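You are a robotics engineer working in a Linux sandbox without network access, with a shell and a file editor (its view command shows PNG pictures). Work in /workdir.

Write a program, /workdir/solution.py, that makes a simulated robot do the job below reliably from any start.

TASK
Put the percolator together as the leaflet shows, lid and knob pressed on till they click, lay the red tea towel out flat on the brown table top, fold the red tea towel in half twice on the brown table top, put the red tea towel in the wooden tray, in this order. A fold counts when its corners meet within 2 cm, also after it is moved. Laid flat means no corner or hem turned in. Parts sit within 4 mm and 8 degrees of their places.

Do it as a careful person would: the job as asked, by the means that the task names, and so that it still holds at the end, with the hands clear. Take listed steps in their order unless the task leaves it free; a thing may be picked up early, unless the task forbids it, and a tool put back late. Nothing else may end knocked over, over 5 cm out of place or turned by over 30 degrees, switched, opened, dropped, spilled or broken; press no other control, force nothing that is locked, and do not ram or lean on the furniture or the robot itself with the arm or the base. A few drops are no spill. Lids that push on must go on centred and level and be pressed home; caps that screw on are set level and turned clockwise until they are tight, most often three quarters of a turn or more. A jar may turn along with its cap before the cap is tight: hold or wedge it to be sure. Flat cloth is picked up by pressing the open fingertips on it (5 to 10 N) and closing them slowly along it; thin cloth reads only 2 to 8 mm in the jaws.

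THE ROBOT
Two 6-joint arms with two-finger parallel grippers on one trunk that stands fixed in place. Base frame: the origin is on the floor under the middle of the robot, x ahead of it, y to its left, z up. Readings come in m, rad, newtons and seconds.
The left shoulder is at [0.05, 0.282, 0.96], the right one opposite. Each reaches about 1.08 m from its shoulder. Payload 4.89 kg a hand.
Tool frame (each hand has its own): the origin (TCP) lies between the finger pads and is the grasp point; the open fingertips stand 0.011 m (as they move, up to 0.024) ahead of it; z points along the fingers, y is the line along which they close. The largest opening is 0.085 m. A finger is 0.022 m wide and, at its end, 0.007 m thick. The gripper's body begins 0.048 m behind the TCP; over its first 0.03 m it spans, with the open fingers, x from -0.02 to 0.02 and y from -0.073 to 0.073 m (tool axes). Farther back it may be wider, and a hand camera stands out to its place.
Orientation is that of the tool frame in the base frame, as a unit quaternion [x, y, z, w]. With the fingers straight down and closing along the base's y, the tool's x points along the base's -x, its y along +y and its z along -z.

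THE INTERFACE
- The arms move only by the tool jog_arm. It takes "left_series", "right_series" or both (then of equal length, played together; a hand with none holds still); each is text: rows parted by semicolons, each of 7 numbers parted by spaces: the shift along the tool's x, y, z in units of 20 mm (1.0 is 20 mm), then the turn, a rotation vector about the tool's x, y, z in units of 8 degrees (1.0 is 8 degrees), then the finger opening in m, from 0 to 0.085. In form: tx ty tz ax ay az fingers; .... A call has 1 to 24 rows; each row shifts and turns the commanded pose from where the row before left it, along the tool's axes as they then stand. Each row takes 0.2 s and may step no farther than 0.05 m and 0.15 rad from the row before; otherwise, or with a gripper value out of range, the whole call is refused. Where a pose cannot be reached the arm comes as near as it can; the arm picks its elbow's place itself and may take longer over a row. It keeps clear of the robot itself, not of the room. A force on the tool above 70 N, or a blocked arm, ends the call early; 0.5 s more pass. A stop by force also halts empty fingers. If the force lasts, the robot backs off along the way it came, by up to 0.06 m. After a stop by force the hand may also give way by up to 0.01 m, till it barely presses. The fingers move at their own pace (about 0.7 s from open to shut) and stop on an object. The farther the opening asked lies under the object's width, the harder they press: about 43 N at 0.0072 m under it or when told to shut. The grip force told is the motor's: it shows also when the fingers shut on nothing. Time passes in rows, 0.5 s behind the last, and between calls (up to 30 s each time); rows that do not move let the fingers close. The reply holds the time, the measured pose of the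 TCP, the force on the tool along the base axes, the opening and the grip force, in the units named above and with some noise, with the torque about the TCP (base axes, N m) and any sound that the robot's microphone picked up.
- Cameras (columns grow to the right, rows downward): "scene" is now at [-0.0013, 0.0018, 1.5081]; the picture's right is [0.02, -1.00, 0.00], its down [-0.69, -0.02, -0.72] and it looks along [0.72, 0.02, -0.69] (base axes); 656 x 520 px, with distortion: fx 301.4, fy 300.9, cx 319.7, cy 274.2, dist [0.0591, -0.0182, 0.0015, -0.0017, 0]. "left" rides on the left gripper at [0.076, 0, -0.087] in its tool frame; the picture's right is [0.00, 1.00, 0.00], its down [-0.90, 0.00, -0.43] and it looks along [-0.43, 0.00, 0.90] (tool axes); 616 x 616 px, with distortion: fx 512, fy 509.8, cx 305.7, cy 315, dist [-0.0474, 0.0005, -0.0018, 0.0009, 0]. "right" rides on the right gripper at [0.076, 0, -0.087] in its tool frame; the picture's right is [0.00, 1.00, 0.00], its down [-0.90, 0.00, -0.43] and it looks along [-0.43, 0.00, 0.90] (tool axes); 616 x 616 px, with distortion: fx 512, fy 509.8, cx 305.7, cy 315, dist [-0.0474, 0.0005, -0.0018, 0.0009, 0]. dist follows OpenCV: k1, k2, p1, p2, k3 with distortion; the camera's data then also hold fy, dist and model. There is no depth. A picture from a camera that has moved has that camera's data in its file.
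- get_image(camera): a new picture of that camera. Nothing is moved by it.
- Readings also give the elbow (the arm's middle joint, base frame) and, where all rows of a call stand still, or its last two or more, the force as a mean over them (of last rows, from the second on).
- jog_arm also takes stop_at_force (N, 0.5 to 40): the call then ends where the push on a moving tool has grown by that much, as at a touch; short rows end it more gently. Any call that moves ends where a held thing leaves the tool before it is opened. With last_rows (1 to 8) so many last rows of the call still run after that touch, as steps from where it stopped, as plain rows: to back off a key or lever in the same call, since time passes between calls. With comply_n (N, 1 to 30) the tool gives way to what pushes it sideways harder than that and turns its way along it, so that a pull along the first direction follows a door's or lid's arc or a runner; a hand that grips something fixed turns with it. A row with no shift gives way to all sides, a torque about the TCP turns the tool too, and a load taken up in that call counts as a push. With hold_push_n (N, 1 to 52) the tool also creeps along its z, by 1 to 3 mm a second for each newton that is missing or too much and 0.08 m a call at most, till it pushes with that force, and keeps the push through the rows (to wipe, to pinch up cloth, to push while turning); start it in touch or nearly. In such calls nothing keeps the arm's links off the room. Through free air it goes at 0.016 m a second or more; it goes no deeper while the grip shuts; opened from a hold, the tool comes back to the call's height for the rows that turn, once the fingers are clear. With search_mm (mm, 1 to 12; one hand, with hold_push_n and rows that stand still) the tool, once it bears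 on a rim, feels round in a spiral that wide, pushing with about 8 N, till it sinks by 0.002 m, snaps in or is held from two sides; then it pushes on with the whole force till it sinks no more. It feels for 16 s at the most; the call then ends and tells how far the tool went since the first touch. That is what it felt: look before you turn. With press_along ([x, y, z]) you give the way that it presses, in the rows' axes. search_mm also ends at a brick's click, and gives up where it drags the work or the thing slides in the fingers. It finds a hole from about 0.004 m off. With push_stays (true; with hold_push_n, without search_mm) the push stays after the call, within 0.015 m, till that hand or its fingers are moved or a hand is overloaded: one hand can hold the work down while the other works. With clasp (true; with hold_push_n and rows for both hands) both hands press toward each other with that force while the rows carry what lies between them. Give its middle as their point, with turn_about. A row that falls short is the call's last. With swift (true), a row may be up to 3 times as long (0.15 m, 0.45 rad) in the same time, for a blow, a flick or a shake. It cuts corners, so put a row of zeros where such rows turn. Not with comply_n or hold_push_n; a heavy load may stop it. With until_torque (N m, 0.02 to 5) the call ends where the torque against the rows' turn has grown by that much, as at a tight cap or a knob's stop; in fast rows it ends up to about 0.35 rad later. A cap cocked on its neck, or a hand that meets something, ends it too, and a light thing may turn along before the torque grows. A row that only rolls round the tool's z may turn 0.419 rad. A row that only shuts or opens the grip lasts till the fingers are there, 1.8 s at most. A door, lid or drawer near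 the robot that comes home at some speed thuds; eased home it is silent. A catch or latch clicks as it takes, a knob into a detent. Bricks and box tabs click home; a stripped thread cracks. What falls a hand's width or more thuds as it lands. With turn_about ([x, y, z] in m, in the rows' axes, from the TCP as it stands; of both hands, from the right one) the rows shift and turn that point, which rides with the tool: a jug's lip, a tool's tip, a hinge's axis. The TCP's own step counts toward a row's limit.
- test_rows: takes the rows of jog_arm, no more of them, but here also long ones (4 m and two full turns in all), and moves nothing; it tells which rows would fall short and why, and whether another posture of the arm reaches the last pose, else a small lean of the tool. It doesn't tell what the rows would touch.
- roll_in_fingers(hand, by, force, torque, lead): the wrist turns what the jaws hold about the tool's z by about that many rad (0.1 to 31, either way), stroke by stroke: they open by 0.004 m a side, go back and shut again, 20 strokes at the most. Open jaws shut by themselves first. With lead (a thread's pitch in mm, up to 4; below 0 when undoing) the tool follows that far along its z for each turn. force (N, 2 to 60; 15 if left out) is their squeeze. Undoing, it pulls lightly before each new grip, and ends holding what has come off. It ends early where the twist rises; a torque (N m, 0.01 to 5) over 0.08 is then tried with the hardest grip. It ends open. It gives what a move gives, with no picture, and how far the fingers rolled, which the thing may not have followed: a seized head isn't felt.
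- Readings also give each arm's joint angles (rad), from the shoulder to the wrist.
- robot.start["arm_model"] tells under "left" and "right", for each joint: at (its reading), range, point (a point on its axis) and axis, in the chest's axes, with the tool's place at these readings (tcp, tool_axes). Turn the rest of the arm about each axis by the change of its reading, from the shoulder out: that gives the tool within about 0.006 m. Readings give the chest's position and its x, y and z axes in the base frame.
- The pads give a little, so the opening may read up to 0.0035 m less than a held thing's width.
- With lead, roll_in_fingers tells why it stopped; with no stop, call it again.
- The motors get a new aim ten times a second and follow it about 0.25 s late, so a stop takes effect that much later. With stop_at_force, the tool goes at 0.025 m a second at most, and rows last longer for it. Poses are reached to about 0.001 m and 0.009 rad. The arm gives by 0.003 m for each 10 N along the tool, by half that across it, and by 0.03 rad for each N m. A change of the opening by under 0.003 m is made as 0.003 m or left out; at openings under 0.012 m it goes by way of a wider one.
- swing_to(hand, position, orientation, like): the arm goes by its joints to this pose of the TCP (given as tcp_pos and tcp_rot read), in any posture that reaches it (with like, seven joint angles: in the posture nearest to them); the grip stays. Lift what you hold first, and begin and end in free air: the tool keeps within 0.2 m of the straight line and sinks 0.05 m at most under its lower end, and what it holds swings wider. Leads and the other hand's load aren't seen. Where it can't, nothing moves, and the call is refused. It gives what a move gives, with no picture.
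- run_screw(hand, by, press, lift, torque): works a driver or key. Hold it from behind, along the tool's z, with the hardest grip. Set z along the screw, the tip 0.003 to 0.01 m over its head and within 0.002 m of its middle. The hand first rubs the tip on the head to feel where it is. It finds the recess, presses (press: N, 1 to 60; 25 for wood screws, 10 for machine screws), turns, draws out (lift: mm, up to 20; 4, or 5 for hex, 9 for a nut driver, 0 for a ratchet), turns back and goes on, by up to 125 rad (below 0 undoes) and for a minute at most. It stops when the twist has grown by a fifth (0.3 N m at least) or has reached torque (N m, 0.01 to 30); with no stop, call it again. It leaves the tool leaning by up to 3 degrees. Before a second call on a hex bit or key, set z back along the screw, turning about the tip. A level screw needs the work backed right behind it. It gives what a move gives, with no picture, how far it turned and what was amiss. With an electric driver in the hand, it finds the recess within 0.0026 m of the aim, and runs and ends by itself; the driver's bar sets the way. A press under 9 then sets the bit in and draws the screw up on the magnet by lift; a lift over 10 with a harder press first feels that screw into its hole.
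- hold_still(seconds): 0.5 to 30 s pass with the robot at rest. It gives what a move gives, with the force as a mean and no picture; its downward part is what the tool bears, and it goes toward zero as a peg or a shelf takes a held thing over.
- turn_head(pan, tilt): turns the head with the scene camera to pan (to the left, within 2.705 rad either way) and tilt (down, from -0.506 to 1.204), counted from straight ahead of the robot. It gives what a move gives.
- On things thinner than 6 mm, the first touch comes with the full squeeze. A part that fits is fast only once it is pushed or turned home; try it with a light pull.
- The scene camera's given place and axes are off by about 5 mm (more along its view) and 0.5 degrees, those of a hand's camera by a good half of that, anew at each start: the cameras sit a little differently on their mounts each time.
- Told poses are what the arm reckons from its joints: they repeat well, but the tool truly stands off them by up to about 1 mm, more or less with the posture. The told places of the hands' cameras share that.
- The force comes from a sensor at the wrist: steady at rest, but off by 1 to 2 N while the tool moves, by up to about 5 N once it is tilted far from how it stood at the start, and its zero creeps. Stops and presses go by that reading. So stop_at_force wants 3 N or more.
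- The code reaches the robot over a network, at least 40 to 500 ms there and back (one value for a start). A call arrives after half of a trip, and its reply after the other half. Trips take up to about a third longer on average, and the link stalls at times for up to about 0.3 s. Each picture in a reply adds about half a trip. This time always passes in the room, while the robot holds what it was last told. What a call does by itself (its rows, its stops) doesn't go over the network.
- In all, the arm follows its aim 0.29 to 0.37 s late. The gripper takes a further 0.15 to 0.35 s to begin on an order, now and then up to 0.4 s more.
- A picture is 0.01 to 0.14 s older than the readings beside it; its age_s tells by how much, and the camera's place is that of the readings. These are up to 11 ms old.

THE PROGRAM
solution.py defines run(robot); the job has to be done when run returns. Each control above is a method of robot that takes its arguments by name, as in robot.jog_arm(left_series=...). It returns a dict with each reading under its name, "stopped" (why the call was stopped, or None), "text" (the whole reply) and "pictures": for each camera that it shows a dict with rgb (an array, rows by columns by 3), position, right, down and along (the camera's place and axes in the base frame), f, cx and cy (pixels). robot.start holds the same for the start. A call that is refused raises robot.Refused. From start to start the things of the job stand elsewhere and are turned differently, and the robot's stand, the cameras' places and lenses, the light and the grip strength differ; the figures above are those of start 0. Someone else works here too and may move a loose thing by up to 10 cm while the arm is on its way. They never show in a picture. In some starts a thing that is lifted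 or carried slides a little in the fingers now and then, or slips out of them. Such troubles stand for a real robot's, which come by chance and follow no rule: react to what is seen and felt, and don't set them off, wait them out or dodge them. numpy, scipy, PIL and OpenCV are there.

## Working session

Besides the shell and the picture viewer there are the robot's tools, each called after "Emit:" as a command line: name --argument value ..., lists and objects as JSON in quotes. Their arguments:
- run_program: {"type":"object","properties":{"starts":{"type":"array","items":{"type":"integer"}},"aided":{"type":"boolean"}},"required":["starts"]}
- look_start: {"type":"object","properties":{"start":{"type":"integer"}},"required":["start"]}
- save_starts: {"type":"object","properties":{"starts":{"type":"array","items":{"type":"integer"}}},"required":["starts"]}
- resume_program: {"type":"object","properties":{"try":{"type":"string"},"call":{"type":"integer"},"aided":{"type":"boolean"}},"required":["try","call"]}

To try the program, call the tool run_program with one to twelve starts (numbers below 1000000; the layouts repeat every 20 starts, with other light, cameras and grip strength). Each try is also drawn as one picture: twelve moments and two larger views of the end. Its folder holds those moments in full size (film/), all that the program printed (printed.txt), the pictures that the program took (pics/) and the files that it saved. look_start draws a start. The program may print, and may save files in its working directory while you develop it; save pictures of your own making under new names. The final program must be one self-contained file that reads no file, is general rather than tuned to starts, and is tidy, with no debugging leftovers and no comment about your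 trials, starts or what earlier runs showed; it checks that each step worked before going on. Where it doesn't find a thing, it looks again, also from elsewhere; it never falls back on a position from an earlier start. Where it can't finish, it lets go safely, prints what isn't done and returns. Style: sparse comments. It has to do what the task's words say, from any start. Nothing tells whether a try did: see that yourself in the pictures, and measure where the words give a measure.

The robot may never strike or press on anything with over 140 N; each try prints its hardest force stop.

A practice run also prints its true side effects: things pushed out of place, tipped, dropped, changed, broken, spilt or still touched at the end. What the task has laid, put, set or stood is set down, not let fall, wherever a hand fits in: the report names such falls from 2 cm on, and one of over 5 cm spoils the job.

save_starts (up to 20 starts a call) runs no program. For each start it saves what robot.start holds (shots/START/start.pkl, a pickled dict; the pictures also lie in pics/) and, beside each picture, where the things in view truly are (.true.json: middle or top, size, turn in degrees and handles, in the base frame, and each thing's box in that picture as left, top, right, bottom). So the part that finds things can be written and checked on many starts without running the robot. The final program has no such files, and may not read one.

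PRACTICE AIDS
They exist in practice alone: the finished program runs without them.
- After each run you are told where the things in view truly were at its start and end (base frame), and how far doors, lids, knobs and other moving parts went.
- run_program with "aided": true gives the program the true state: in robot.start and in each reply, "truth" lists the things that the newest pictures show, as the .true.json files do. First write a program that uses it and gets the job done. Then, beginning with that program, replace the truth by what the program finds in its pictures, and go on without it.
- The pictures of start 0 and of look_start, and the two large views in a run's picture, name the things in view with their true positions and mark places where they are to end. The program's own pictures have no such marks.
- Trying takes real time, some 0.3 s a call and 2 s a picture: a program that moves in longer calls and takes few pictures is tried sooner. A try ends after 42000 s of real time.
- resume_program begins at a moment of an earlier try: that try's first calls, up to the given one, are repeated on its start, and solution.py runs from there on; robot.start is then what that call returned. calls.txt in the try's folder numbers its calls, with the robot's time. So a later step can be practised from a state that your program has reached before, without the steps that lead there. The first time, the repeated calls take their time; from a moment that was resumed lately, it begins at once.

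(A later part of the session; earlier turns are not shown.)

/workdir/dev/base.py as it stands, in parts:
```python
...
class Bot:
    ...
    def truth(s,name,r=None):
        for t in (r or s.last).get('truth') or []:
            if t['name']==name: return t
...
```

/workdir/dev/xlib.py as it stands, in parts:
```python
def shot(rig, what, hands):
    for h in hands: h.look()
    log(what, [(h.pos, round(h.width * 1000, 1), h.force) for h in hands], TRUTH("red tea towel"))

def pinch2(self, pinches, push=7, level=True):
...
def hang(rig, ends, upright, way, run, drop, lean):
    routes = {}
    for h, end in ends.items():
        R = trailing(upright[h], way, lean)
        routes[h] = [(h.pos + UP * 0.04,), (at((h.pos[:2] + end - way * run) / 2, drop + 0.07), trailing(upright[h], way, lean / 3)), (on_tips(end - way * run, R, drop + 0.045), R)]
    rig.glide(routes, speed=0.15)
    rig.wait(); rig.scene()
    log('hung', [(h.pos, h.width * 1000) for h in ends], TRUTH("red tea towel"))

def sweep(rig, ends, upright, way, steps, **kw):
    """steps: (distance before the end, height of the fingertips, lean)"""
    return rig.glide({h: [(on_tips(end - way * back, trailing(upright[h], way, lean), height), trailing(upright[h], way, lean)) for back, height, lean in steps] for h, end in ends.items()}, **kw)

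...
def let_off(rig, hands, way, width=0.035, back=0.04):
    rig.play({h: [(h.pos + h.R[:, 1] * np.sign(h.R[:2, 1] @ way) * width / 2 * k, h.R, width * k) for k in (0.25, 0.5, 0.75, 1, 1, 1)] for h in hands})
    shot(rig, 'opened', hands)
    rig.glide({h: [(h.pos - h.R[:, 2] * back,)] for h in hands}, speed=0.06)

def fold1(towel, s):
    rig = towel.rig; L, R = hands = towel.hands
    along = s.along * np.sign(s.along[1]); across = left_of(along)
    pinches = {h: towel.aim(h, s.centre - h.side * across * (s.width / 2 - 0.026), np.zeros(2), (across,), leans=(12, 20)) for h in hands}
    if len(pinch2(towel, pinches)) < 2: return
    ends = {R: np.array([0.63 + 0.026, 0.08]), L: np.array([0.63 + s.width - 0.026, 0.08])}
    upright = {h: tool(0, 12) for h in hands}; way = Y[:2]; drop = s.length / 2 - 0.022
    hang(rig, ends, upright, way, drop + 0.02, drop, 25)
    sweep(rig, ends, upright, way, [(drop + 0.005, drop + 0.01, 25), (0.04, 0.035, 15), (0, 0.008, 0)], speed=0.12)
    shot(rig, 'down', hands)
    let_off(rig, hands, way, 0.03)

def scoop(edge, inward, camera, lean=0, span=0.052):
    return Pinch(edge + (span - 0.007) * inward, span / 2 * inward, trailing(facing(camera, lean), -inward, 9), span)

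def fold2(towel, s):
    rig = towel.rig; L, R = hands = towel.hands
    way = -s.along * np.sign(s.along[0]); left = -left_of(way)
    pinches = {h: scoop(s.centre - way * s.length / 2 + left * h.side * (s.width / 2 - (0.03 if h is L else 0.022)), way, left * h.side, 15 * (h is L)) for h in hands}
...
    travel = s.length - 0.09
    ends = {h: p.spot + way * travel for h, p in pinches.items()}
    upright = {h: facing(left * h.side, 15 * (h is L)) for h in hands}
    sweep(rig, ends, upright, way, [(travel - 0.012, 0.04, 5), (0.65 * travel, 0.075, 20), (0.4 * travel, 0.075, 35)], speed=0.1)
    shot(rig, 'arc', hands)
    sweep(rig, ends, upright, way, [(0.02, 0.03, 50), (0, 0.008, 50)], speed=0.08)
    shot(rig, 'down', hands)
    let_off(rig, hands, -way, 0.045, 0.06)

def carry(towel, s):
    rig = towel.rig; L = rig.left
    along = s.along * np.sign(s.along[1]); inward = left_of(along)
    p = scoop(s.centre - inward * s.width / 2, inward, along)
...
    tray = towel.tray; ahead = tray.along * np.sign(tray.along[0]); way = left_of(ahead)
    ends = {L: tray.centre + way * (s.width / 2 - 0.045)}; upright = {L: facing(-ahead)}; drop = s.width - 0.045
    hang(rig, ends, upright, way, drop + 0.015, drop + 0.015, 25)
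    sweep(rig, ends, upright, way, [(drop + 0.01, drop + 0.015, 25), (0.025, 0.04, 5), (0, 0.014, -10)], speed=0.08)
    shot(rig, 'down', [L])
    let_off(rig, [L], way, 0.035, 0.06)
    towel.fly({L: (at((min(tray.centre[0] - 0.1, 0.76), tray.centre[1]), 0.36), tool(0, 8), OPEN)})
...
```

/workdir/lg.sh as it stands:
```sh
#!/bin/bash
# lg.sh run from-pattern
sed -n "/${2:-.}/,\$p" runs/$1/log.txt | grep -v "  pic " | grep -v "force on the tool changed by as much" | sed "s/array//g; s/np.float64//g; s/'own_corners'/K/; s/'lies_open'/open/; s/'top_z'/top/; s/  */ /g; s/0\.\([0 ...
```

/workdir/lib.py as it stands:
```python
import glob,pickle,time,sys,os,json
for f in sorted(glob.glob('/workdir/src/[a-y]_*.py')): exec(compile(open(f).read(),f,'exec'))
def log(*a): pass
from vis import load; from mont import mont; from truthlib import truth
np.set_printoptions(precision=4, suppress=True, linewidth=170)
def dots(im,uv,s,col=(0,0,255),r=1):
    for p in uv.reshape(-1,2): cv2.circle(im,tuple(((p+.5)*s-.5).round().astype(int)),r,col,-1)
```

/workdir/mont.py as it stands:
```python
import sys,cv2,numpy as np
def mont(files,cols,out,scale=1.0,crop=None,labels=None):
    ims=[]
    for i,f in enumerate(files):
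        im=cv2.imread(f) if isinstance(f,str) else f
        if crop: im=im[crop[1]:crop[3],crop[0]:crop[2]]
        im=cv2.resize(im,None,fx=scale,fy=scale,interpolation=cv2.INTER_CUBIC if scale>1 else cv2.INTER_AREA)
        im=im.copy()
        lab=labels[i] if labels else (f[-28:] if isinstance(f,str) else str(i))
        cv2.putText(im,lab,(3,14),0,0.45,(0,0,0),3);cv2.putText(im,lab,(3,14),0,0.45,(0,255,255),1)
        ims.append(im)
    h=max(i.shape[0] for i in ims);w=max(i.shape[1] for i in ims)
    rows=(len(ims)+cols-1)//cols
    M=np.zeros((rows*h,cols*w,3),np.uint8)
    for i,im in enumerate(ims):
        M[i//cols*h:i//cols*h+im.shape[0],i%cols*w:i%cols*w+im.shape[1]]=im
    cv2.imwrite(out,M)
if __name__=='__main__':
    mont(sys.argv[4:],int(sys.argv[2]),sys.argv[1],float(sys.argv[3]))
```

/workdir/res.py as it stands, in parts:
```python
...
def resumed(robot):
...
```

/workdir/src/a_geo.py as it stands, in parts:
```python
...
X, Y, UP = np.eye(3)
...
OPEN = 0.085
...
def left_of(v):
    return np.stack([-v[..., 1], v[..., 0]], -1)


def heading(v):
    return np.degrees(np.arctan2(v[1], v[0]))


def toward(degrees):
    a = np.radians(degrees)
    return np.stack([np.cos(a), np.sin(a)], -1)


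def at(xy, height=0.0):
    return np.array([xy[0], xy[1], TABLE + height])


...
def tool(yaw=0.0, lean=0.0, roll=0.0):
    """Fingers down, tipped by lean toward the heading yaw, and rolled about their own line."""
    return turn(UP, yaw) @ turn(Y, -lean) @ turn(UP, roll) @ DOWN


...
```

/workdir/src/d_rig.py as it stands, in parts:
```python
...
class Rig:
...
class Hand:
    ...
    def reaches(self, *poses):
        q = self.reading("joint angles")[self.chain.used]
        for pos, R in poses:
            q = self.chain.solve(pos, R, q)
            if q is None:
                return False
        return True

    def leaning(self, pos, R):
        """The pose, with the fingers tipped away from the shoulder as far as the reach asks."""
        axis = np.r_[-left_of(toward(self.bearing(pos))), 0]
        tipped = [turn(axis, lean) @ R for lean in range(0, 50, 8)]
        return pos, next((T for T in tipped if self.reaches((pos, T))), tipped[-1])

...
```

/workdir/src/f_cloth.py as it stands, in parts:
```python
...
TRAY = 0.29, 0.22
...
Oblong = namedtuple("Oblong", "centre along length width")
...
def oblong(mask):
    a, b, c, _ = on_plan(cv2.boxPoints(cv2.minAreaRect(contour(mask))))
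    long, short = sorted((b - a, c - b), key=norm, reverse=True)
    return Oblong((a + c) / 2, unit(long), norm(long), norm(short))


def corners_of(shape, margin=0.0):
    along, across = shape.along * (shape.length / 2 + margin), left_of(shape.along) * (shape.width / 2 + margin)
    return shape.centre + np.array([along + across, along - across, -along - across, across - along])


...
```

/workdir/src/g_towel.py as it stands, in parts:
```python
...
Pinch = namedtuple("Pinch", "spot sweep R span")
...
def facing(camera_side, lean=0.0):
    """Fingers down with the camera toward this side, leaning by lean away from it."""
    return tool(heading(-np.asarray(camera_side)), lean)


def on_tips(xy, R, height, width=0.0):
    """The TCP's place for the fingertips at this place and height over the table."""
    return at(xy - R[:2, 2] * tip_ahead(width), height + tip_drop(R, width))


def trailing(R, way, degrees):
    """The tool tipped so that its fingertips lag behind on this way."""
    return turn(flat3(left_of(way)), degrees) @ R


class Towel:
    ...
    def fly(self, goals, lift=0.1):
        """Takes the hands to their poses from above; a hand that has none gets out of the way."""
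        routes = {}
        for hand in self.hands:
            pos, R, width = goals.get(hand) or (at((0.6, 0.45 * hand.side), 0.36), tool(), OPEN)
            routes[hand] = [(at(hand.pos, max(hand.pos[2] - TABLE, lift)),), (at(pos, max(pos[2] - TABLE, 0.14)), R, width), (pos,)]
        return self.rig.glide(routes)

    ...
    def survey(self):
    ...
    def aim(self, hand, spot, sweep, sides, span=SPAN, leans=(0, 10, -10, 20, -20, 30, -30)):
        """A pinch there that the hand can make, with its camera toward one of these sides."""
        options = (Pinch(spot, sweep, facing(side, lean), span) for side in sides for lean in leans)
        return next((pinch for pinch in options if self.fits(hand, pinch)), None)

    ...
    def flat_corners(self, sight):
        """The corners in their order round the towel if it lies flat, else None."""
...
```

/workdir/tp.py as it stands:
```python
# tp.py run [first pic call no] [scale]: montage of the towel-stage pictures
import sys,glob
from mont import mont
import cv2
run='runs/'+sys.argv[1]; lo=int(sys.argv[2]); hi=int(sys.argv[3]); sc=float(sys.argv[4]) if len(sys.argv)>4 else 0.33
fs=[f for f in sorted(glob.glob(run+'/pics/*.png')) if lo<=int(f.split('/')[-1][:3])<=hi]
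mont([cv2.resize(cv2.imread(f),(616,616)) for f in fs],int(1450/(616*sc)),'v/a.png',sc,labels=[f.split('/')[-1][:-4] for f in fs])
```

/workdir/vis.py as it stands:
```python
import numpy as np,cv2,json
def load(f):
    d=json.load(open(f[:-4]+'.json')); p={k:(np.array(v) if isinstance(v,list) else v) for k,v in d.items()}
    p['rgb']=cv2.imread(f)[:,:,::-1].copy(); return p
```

```bash
cd /workdir; ./lg.sh 017_start55 over 300 | grep -v " over " | sed 's/sight.*{K/sight {K/'; python3 tp.py 017_start55 178 999 0.29
```

```text
266.5 rock [(6, (766.0), (7.3), (-.333)), (6, (766.2), (5.9), (-.174))]
268.9 rock [(-6, (765.4), (8.0), (.298)), (-6, (766.2), (7.5), (.268))]
270.8 rock [((-0.6), (763.7), (7.7), (.126)), ((0.2), (764.2), (7.1), (.174))]
276.1 lifted [(([.813, .128 , .771]), 2.8, ([-1. , 0.6, 0.3])), (([ .703, -.144, .771]), 2.8, ([-0.5, 0. , 0. ]))] {K: [[.742, -.283, .756], [.693, -.168, .741], [0.82, .151, .741], [.739, .049, .746]], open: 0.43, top: .777}
281.8 hung [(([.947, .151, 1.0251]), 2.8), (([ .948, -.150, 1.0245]), 2.8)] {K: [[.977, -.197, .787], [.959, -0.17, .986], [.952, .171, 0.99], [.986, .186, .788]], open: 0.25, top: 1.017}
294.5 down [(([.733, .193, .769]), 2.4, ([-0.6, -3.1, 2.9])), (([ .733, -.193, .769]), 2.8, ([-0.2, 3.3, 0.6]))] {K: [[0.94, -0.21, .753], [.709, -.212, .741], [.712, .207, .744], [0.93, .202, .741]], open: 0.86, top: .761}
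300.7 smoothed [(([.693, .196, .764]), 54.4, ([ 0.3, -2.5, 1.8])), (([ .691, -.195 , .764]), 45.2, ([1.2, 1.7, 2.4]))] {K: [[.939, -.208, .753], [.668, -.214, .742], [.668, .208, .741], [.925, .202, .741]], open: 0.98, top: .753}
307.1 sight {K: [[.931, -.201, .752], [.663, -0.2, .742], [.656, .212, .741], [.922, 0.21, .741]], open: 0.98, top: .752}
307.1 flat? Oblong(centre=([.797, .005]), along=([-.012, .999]), length=(.421), width=(.276)) .960
316.2 rock [(6, (766.9), (6.8), (-.396)), (6, (766.7), (7.4), (-.180))]
318.6 rock [(-6, (766.4), (7.3), (.300)), (-6, (766.7), (7.3), (.243))]
320.5 rock [((-0.5), (765.0), (7.0), (.135)), ((-0.0), (765.2), (7.3), (.192))]
326.3 !! 38 ['stopped in row 9 (left hand): the held thing left the tool; the commanded pose is now the measured one']
328.3 lifted [(([.904, .008, .775]), 2.0, ([-0.7, -0.7, -0.7])), (([0.68 , .004, .775]), 2.4, ([ 0.1, 0.6, -0.4]))] {K: [[.934, -.178, 0.75], [.661, -.182, .742], [.649, .194, .741], [.922, .198, .741]], open: 0.91, top: .768}
331.2 !! 42 ['left hand out of reach, approached as far as the arm can: row 8 (row 8: joint 3 at its end (1 is at the shoulder); short by .018 m and .017 rad)']
332.4 hung [(([ .670, -.053, .974]), 2.4), (([ .894, -.044, .958]), 2.0)] {K: [[0.91, -0.07, .746], [.648, -.082, .763], [.636, -.038, .763], [0.9, -.045, .742]], open: 0.1, top: .966}
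336.6 down [(([.876, .080, .773]), 2.0, ([-0.1, -0.6, -0.5])), (([.650, .079, .773]), 2.4, ([ 0.2, 0.1, -0.1]))] {K: [[.905, -.109, .755], [.632, -0.11, .757], [.634, -.109, .754], [.887, -.077, .741]], open: 0.47, top: .766}
339.2 opened [(([.875, .095, .773]), 30.0, ([-0.3, -0.5, 0. ])), (([.651, .094, .773]), 30.0, ([ 0. , 0. , -0.1]))] {K: [[.905, -.109, .755], [.632, -0.11, .757], [.634, -.109, .754], [.887, -.077, .741]], open: 0.5, top: .757}
345.0 sight {K: [[.905, -.109, .755], [.632, -0.11, .757], [.634, -.109, .754], [.887, -.077, .741]], open: 0.5, top: .757}
345.0 flat? Oblong(centre=([ .771 , -.008]), along=([1. , .005]), length=(.280), width=(.210)) .966
349.0 !! 55 ['right hand out of reach, approached as far as the arm can: row 12 (row 12: joint 3 at its end (1 is at the shoulder); short by .013 m and 0.07 rad)']
352.3 !! 56 ['right hand out of reach, approached as far as the arm can: row 12 (row 12: joint 3 at its end (1 is at the shoulder); short by 0.01 m and .017 rad)']
353.8 !! 59 ['right hand out of reach, approached as far as the arm can: row 1 (row 1: joint 3 at its end (1 is at the shoulder); short by 0.0 m and .017 rad)']
355.2 lifted [(([.890, .074, .812]), 0.0, ([-1.1, 0.2, 0.2])), (([ .882, -.095, .823]), 0.0, ([-0.3, -0.3, 0. ]))] {K: [[.905, -.109, .755], [.632, -0.11, .757], [.634, -.109, .754], [.887, -.077, .741]], open: 0.5, top: .757}
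356.7 !! 63 ['right hand out of reach, approached as far as the arm can: row 1 (row 1: joint 3 at its end (1 is at the shoulder); short by .007 m and 0.0 rad)']
361.1 sight {K: [[.905, -.109, .755], [.632, -0.11, .757], [.634, -.109, .754], [.887, -.077, .741]], open: 0.5, top: .757}
361.1 flat? Oblong(centre=([ .771 , -.007]), along=([.999, .015]), length=(.281), width=(.211)) .961
377.8 lifted [(([ .772, -.071, .775]), 1.6, ([-0.3, 1.4, 2.9]))] {K: [[.893, -.106, .758], [.643, -0.11, .747], [.636, -.109, .745], [.887, -.084, .741]], open: 0.47, top: .769}
380.1 !! 76 ['left hand out of reach, approached as far as the arm can: row 6 (row 6: joint 6 at its end (1 is at the shoulder); short by .008 m and .087 rad)']
381.2 !! 77 ['left hand out of reach, approached as far as the arm can: row 1 (row 1: joint 6 at its end (1 is at the shoulder); short by .011 m and 0.14 rad)']
382.3 hung [(([ .773, -.046, .837]), 1.6)] {K: [[0.88, -.103, .767], [.683, -.098, .752], [.635, -.109, .745], [.887, -.084, .741]], open: 0.46, top: .821}
383.6 !! 80 ['left hand out of reach, approached as far as the arm can: row 1 (row 1: joint 6 at its end (1 is at the shoulder); short by .003 m and .017 rad)']
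384.7 !! 81 ['left hand out of reach, approached as far as the arm can: row 1 (row 1: joint 6 at its end (1 is at the shoulder); short by .013 m and .105 rad)']
384.7 down [(([ .771, -.048, .839]), 1.6, ([-0.5, 0.6, -0.2]))] {K: [[.879, -.103, .767], [.682, -.098, .752], [.635, -.109, .745], [.887, -.084, .741]], open: 0.46, top: .823}
387.1 opened [(([ .777, -.034, .841]), 35.6, ([ 0.1, -0.1, 0.5]))] {K: [[0.88, -.101, .769], [0.68, -.098, .757], [.634, -.109, .746], [.889, -.083, .741]], open: 0.47, top: .784}
391.4 !! 86 ['left hand out of reach, approached as far as the arm can: row 1 (row 1: joint 6 at its end (1 is at the shoulder); short by .006 m and .035 rad)']
391.4 end [(([ .773, -.042, .901]), 85.2, ([-0.7, 1.2, -0.1]))] {K: [[0.88, -.101, .769], [0.68, -.098, .757], [.634, -.109, .746], [.889, -.083, .741]], open: 0.47, top: .784}
```

View /workdir/v/a.png

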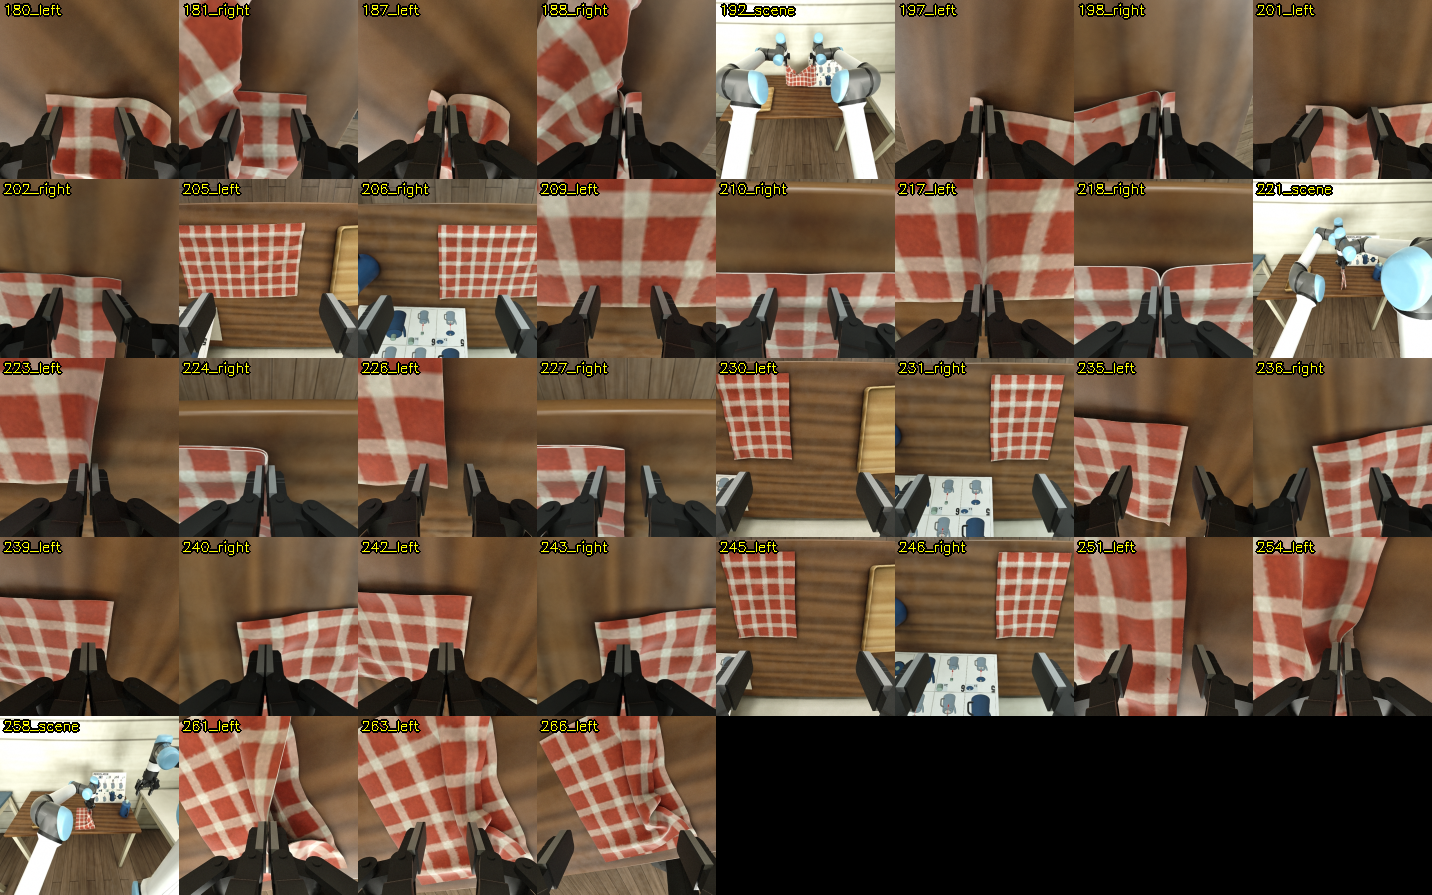

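```bash
cd /workdir
cat > t10.py <<'E'
exec(open('lib.py').read())
st=pickle.load(open('shots/15/start.pkl','rb'))
class R0: start=st
rig=Rig(R0); L,R=rig.left,rig.right
def need(h,xy,height,Rm,w=0):
    p=on_tips(np.array(xy),Rm,height,w); _,T=h.leaning(p,Rm); return round(np.degrees(Rot.from_matrix(Rm.T@T).magnitude())), h.reaches((p,T))
print('pinch far',[need(R,(x,y),0,tool(0,l),.044) for x,y,l in((.885,0,12),(.885,0,20),(.9,0.0,20),(.885,-.06,12))])
for y in (0.06,0.1,0.14):
  print('hang',y,[need(R,(.87,y),0.225,trailing(tool(0,l),-Y[:2],t)) for l,t in((20,25),(20,35),(28,30))])
print('end',need(R,(.87,-.07),0.008,tool(0,20)), need(L,(.65,-.07),0.008,tool(0,20)))
for y in (0.08,0.1,0.12): print('scoopL',[need(L,(x,y),0,trailing(facing((0,1)),X[:2],5.5),.052) for x in (.87,.88,.89)])
for l in (15,25): print('scoopR',[need(R,(x,-.06),0,trailing(facing((0,-1),l),X[:2],5.5),.052) for x in (.87,.88,.89)])
for n in range(20):
    T=truth(n)['wooden tray inside']; o=Oblong(np.array(T['top'][:2]),toward(T['yaw']+90),*TRAY); c=corners_of(o); a=o.along*np.sign(o.along[0])
    print(n,o.centre,round(heading(a)),'ymin %.3f xmin %.3f'%(c[:,1].min(),c[:,0].min()), need(L,o.centre+a*0.1,0.2,trailing(facing(-left_of(a)),-a,25)))
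E
python3 t10.py; sed -n '165,176p' runs/017_start55/calls.txt
```

```text
pinch far [(0, True), (0, True), (0, True), (0, True)]
hang 0.06 [(0, True), (0, True), (0, True)]
hang 0.1 [(0, True), (0, True), (0, True)]
hang 0.14 [(0, True), (0, True), (0, True)]
end (0, True) (0, True)
scoopL [(0, True), (0, True), (8, True)]
scoopL [(0, True), (0, True), (0, True)]
scoopL [(0, True), (0, True), (0, True)]
scoopR [(0, True), (0, True), (0, True)]
scoopR [(0, True), (0, True), (0, True)]
0 [0.839 0.455] 1 ymin 0.342 xmin 0.692 (0, True)
1 [0.926 0.482] 3 ymin 0.365 xmin 0.775 (0, True)
2 [0.845 0.449] -28 ymin 0.284 xmin 0.665 (0, True)
3 [0.886 0.357] -2 ymin 0.242 xmin 0.737 (0, True)
4 [0.914 0.404] -21 ymin 0.249 xmin 0.739 (0, True)
5 [0.859 0.425] 31 ymin 0.256 xmin 0.678 (0, True)
6 [0.938 0.494] -25 ymin 0.333 xmin 0.760 (0, True)
7 [0.851 0.428] -30 ymin 0.260 xmin 0.670 (0, True)
8 [0.937 0.469] 18 ymin 0.320 xmin 0.765 (0, True)
9 [0.867 0.333] 1 ymin 0.220 xmin 0.720 (0, True)
10 [0.936 0.412] -29 ymin 0.245 xmin 0.756 (0, True)
11 [0.825 0.487] 20 ymin 0.334 xmin 0.651 (0, True)
12 [0.938 0.429] 27 ymin 0.265 xmin 0.759 (0, True)
13 [0.823 0.461] -25 ymin 0.300 xmin 0.645 (0, True)
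14 [0.841 0.376] -8 ymin 0.247 xmin 0.682 (0, True)
15 [0.802 0.432] 4 ymin 0.312 xmin 0.650 (0, True)
16 [0.894 0.363] 26 ymin 0.201 xmin 0.715 (0, True)
17 [0.823 0.402] -1 ymin 0.289 xmin 0.676 (0, True)
18 [0.835 0.462] -13 ymin 0.322 xmin 0.669 (0, True)
19 [0.9   0.527] 21 ymin 0.372 xmin 0.725 (0, True)
165 300.7 s jog_arm
166 300.9 s get_image
167 301.1 s get_image
168 303.3 s jog_arm
169 307.1 s jog_arm
170 307.3 s get_image
171 307.5 s get_image
172 311.2 s jog_arm
173 313.2 s jog_arm
174 313.4 s get_image
175 313.6 s get_image
176 316.2 s jog_arm
```

```bash
cd /workdir && python3 - <<'E'
s=open('/workdir/dev/xlib.py').read()
s=s[:s.index('def fold1')]
s=s.replace("""(at((h.pos[:2] + end - way * run) / 2, drop + 0.07), trailing(upright[h], way, lean / 3)), (on_tips(end - way * run, R, drop + 0.045), R)]""",
"""h.leaning(at((h.pos[:2] + end - way * run) / 2, drop + 0.06), trailing(upright[h], way, lean / 2)), h.leaning(on_tips(end - way * run, R, drop + 0.035), R)]""")
s+='''
def fold1(towel, s):
    rig = towel.rig; L, R = hands = towel.hands
    along = s.along * np.sign(s.along[1]); across = left_of(along)
    pinches = {h: towel.aim(h, s.centre + h.side * across * (s.width / 2 - 0.026), np.zeros(2), (across,), leans=(20 if h is R else 14,)) for h in hands}
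    if len(pinch2(towel, pinches, 7, False)) < 2: return
    ends = {L: np.array([0.622 + 0.026, -0.06]), R: np.array([0.622 + s.width - 0.026, -0.06])}
    upright = {L: tool(0, 14), R: tool(0, 20)}; way = -Y[:2]; drop = s.length / 2 - 0.022
    hang(rig, ends, upright, way, drop + 0.01, drop, 25)
    sweep(rig, ends, upright, way, [(drop, drop + 0.01, 25), (0.04, 0.035, 15), (0, 0.008, 0)], speed=0.12)
    shot(rig, 'down', hands)
    let_off(rig, hands, way, 0.03)

def scoop(edge, inward, camera, lean=0, span=0.052, tilt=5.5):
    return Pinch(edge + (span - 0.007) * inward, span / 2 * inward, trailing(facing(camera, lean), -inward, tilt), span)

def fold2(towel, s):
    rig = towel.rig; L, R = hands = towel.hands
    way = -s.along * np.sign(s.along[0]); left = -left_of(way)
    pinches = {h: scoop(s.centre - way * s.length / 2 + left * h.side * (s.width / 2 - (0.03 if h is R else 0.022)), way, left * h.side, 18 * (h is R)) for h in hands}
    if len(pinch2(towel, pinches, 7, False)) < 2: return
    travel = s.length - 0.09
    ends = {h: p.spot + way * travel for h, p in pinches.items()}
    upright = {h: facing(left * h.side, 18 * (h is R)) for h in hands}
    sweep(rig, ends, upright, way, [(travel - 0.012, 0.04, 5), (0.65 * travel, 0.075, 20), (0.4 * travel, 0.075, 35)], speed=0.1)
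    shot(rig, 'arc', hands)
    sweep(rig, ends, upright, way, [(0.02, 0.03, 50), (0, 0.008, 50)], speed=0.08)
    shot(rig, 'down', hands)
    let_off(rig, hands, -way, 0.045, 0.06)

def carry(towel, s):
    rig = towel.rig; L = rig.left
    along = s.along * np.sign(s.along[1]); near = left_of(along)
    p = scoop(s.centre + along * s.length / 2 + near * 0.015, -along, near, tilt=8)
    if not pinch2(towel, {L: p}, 7, False): return
    tray = towel.tray; way = -tray.along * np.sign(tray.along[0])
    ends = {L: tray.centre + way * (s.length / 2 - 0.04) - left_of(way) * 0.015}; upright = {L: facing(left_of(way))}; drop = s.length - 0.045
    hang(rig, ends, upright, way, drop - 0.01, drop + 0.02, 25)
    sweep(rig, ends, upright, way, [(drop - 0.012, drop + 0.012, 25), (0.025, 0.045, 5), (0, 0.016, -15)], speed=0.08)
    shot(rig, 'down', [L])
    let_off(rig, [L], way, 0.035, 0.06)
    towel.fly({L: (at((min(tray.centre[0] - 0.1, 0.76), tray.centre[1]), 0.36), tool(0, 8), OPEN)})
    shot(rig, 'end', [L])
'''
open('/workdir/dev/xlib.py','w').write(s)
E
cat dev/xlib.py - > dev/x4.py <<'E'
def run(robot):
    rig, pot, towel = resumed(robot)
    for step in (fold1, fold2, carry):
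        sight = towel.survey(); towel.flat_corners(sight)
        step(towel, oblong(sight.mask))
E
python3 res.py 010_start55 dev/x4.py
```

```text
(no output)
```

Emit:
resume_program --try "017_start55" --call 169 --aided true

```text
start 55: the program crashed; ended at 355 s after 34 calls; force stops 0; side effects: none; picture: runs/018_start55/film.png
truly, at the start (base frame, m): percolator pot middle [0.802, -0.204, 0.802], turned 174.0 degrees; pump stem middle [0.657, 0.053, 0.798], turned -151.0 degrees; grounds basket middle [0.888, -0.45, 0.759], turned -70.0 degrees; spreader disc middle [0.685, -0.053, 0.747], turned 28.0 degrees; percolator lid middle [0.725, -0.394, 0.754], turned 33.0 degrees; lid knob middle [0.671, -0.207, 0.753], turned -172.0 degrees; red tea towel middle [0.901, 0.158, 0.759], its own corners [[0.801, 0.152, 0.741], [0.894, 0.202, 0.741], [1.053, 0.233, 0.741], [0.909, 0.085, 0.741]], 28% lying open; brown table top top [0.91, 0.1, 0.74], turned -90.0 degrees; wooden tray inside top [0.802, 0.432, 0.744], turned -86.0 degrees
truly, at the end (base frame, m): red tea towel middle [0.758, 0.038, 0.743], its own corners [[0.894, 0.121, 0.741], [0.625, 0.132, 0.741], [0.614, 0.135, 0.741], [0.887, 0.138, 0.745]], 50% lying open; leaflet middle [1.071, -0.315, 0.873], turned -91.0 degrees; wooden tray middle [0.802, 0.432, 0.755], turned -86.0 degrees
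Traceback (most recent call last):
  File "solution.py", line 1281, in run
    step(towel, oblong(sight.mask))
    ~~~~^^^^^^^^^^^^^^^^^^^^^^^^^^^
  File "solution.py", line 1254, in fold2
    if len(pinch2(towel, pinches, 7, False)) < 2: return
           ~~~~~~^^^^^^^^^^^^^^^^^^^^^^^^^^
  File "solution.py", line 1190, in pinch2
    rig.play({hand: [(hand.pos + flat3(p.sweep) * max(0, s - 0.2 * (s < 1)) + UP * 0.0001 * (i % 2), p.R, p.span * (1 - s)) for i, s in enumerate(shares)] for hand, p in pinches.items()}, hold_push_n=push)
    ~~~~~~~~^^^^^^^^^^^^^^^^^^^^^^^^^^^^^^^^^^^^^^^^^^^^^^^^^^^^^^^^^^^^^^^^^^^^^^^^^^^^^^^^^^^^^^^^^^^^^^^^^^^^^^^^^^^^^^^^^^^^^^^^^^^^^^^^^^^^^^^^^^^^^^^^^^^^^^^^^^^^^^^^^^^^^^^^^^^^^^^^^^^^^^^^^^^^^^^^^
  File "solution.py", line 345, in play
    self.reply = self.robot.jog_arm(**series, **options)
                 ~~~~~~~~~~~~~~~~~~^^^^^^^^^^^^^^^^^^^^^
  File "solution.py", line 1142, in g
    r=f(**kw); s.n+=1
Refused: row 1 steps farther than a row can; nothing moved
```

```bash
cd /workdir; ./lg.sh 018_start55 . 300 | sed 's/sight.*{K/sight {K/'; python3 tp.py 018_start55 178 999 0.33
```

```text
309.9 sight {K: [[.931, -.201, .752], [.663, -0.2, .742], [.656, .212, .741], [.922, 0.21, .741]], open: 0.98, top: .752}
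309.9 flat? Oblong(centre=([.798, .005 ]), along=([-.017, .999]), length=(.422), width=(.277)) .952
316.0 over [(([.680, .002, .767]), 44.0, ([-0.3, -0.3, -0.2])), (([.904, .006, .766]), 44.4, ([ 0.5, 0.1, -0.1]))] {K: [[.931, -.201, .752], [.663, -0.2, .742], [.656, .212, .741], [.922, 0.21, .741]], open: 0.98, top: .752}
330.1 lifted [(([.681, .002, .772]), 2.4, ([ 0.3, -0.4, -0.7])), (([.906, .007 , .770]), 2.0, ([ 0.7, 0.1, -0.6]))] {K: [[.938, -.178, 0.75], [.666, -.184, .742], [.652, .193, .741], [.924, .198, .741]], open: 0.9, top: .763}
335.0 hung [(([.641, .128, .990]), 2.4), (([.865, .128, .991]), 2.0)] {K: [[.894, .133, .779], [.627, .137, .775], [.617, .154, .782], [.886, .155, .781]], open: 0.11, top: .983}
338.9 !! 15 ['right hand out of reach, approached as far as the arm can: row 14 (row 14: the arm would meet the other arm; short by .009 m and .052 rad)']
338.9 down [(([ .643, -.054, .775]), 2.4, ([ 0.1, 0.9, -1.2])), (([ .866, -.048, .781]), 2.0, ([ 0.7, 0.5, -0.1]))] {K: [[.894, .121, .741], [.626, .133, .741], [.615, .137, .741], [.888, .138, .746]], open: 0.48, top: .773}
341.5 opened [(([ .642, -0.07 , .775]), 30.4, ([ 0.5, 0.7, -0.2])), (([ .866, -.062, .781]), 29.6, ([0.3, 0.4, 0.1]))] {K: [[.894, .121, .741], [.625, .132, .741], [.614, .135, .741], [.887, .138, .745]], open: 0.5, top: .757}
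343.2 !! 21 ['left hand out of reach, approached as far as the arm can: row 2 (row 2: the arm would meet the other arm; short by .005 m and 0.0 rad)']
344.4 !! 22 ['left hand out of reach, approached as far as the arm can: row 2 (row 2: the arm would meet the other arm; short by .022 m and 0.0 rad)']
347.0 !! 25 ['left hand out of reach, approached as far as the arm can: row 2 (row 2: the arm would meet the other arm; short by .011 m and 0.0 rad)']
347.0 sight {K: [[.894, .121, .741], [.625, .132, .741], [.614, .135, .741], [.887, .138, .745]], open: 0.5, top: .757}
347.0 flat? Oblong(centre=([.746, .013]), along=([.998, .047]), length=(.249), width=(.159)) .679
349.5 !! 28 ['left hand out of reach, approached as far as the arm can: row 1 (row 1: the arm would meet the other arm; short by .009 m and 0.0 rad)']
350.7 !! 29 ['left hand out of reach, approached as far as the arm can: row 2 (row 2: the arm would meet the other arm; short by .004 m and .017 rad)']
354.4 over [(([.674, .054, .806]), 52.4, ([-0.2, -0.1, 0.7])), (([ .870, -.052, .804]), 52.0, ([-0.1, 0. , 0.7]))] {K: [[.894, .121, .741], [.625, .132, .741], [.614, .135, .741], [.887, .138, .745]], open: 0.5, top: .757}
```

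View /workdir/v/a.png

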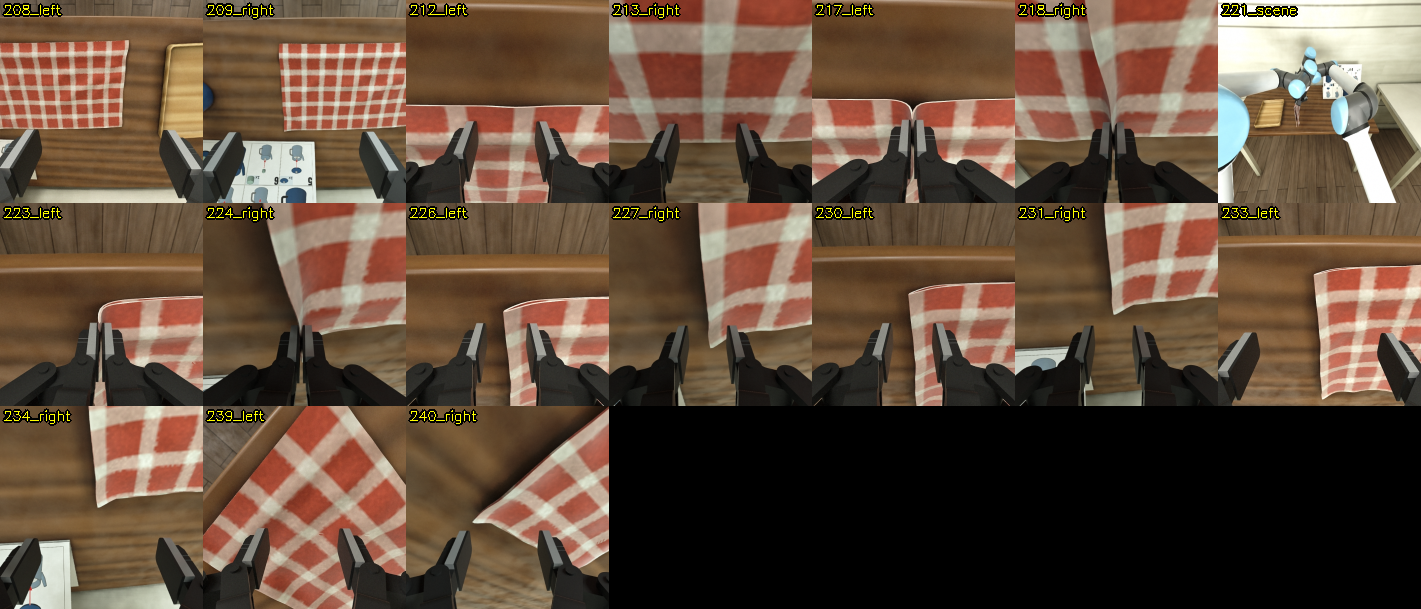

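```bash
cd /workdir; ls; wc -l src/* dev/*
```

```text
dev
last.sh
lg.sh
lib.py
mk.sh
mont.py
pics
pics.py
res.py
runs
shots
solution.py
src
start0
t1.py
t10.py
t2.py
t3.py
t4.py
t5.py
t6.py
t7.py
t8.py
t9.py
tp.py
truthlib.py
v
vis.py
    95 src/a_geo.py
   131 src/b_eye.py
    94 src/c_parts.py
   124 src/d_rig.py
   290 src/e_pot.py
   150 src/f_cloth.py
   242 src/g_towel.py
    66 dev/base.py
    97 dev/cv.py
    27 dev/dbg.py
    16 dev/e1.py
    18 dev/e2.py
    43 dev/e3.py
    26 dev/e4.py
    64 dev/e5.py
    17 dev/e6.py
    63 dev/fit.py
    25 dev/kin.py
     4 dev/r1.py
     7 dev/r2.py
     8 dev/x1.py
    65 dev/x2.py
    77 dev/x3.py
   116 dev/x4.py
   136 dev/x5.py
   111 dev/xlib.py
  2112 total
```

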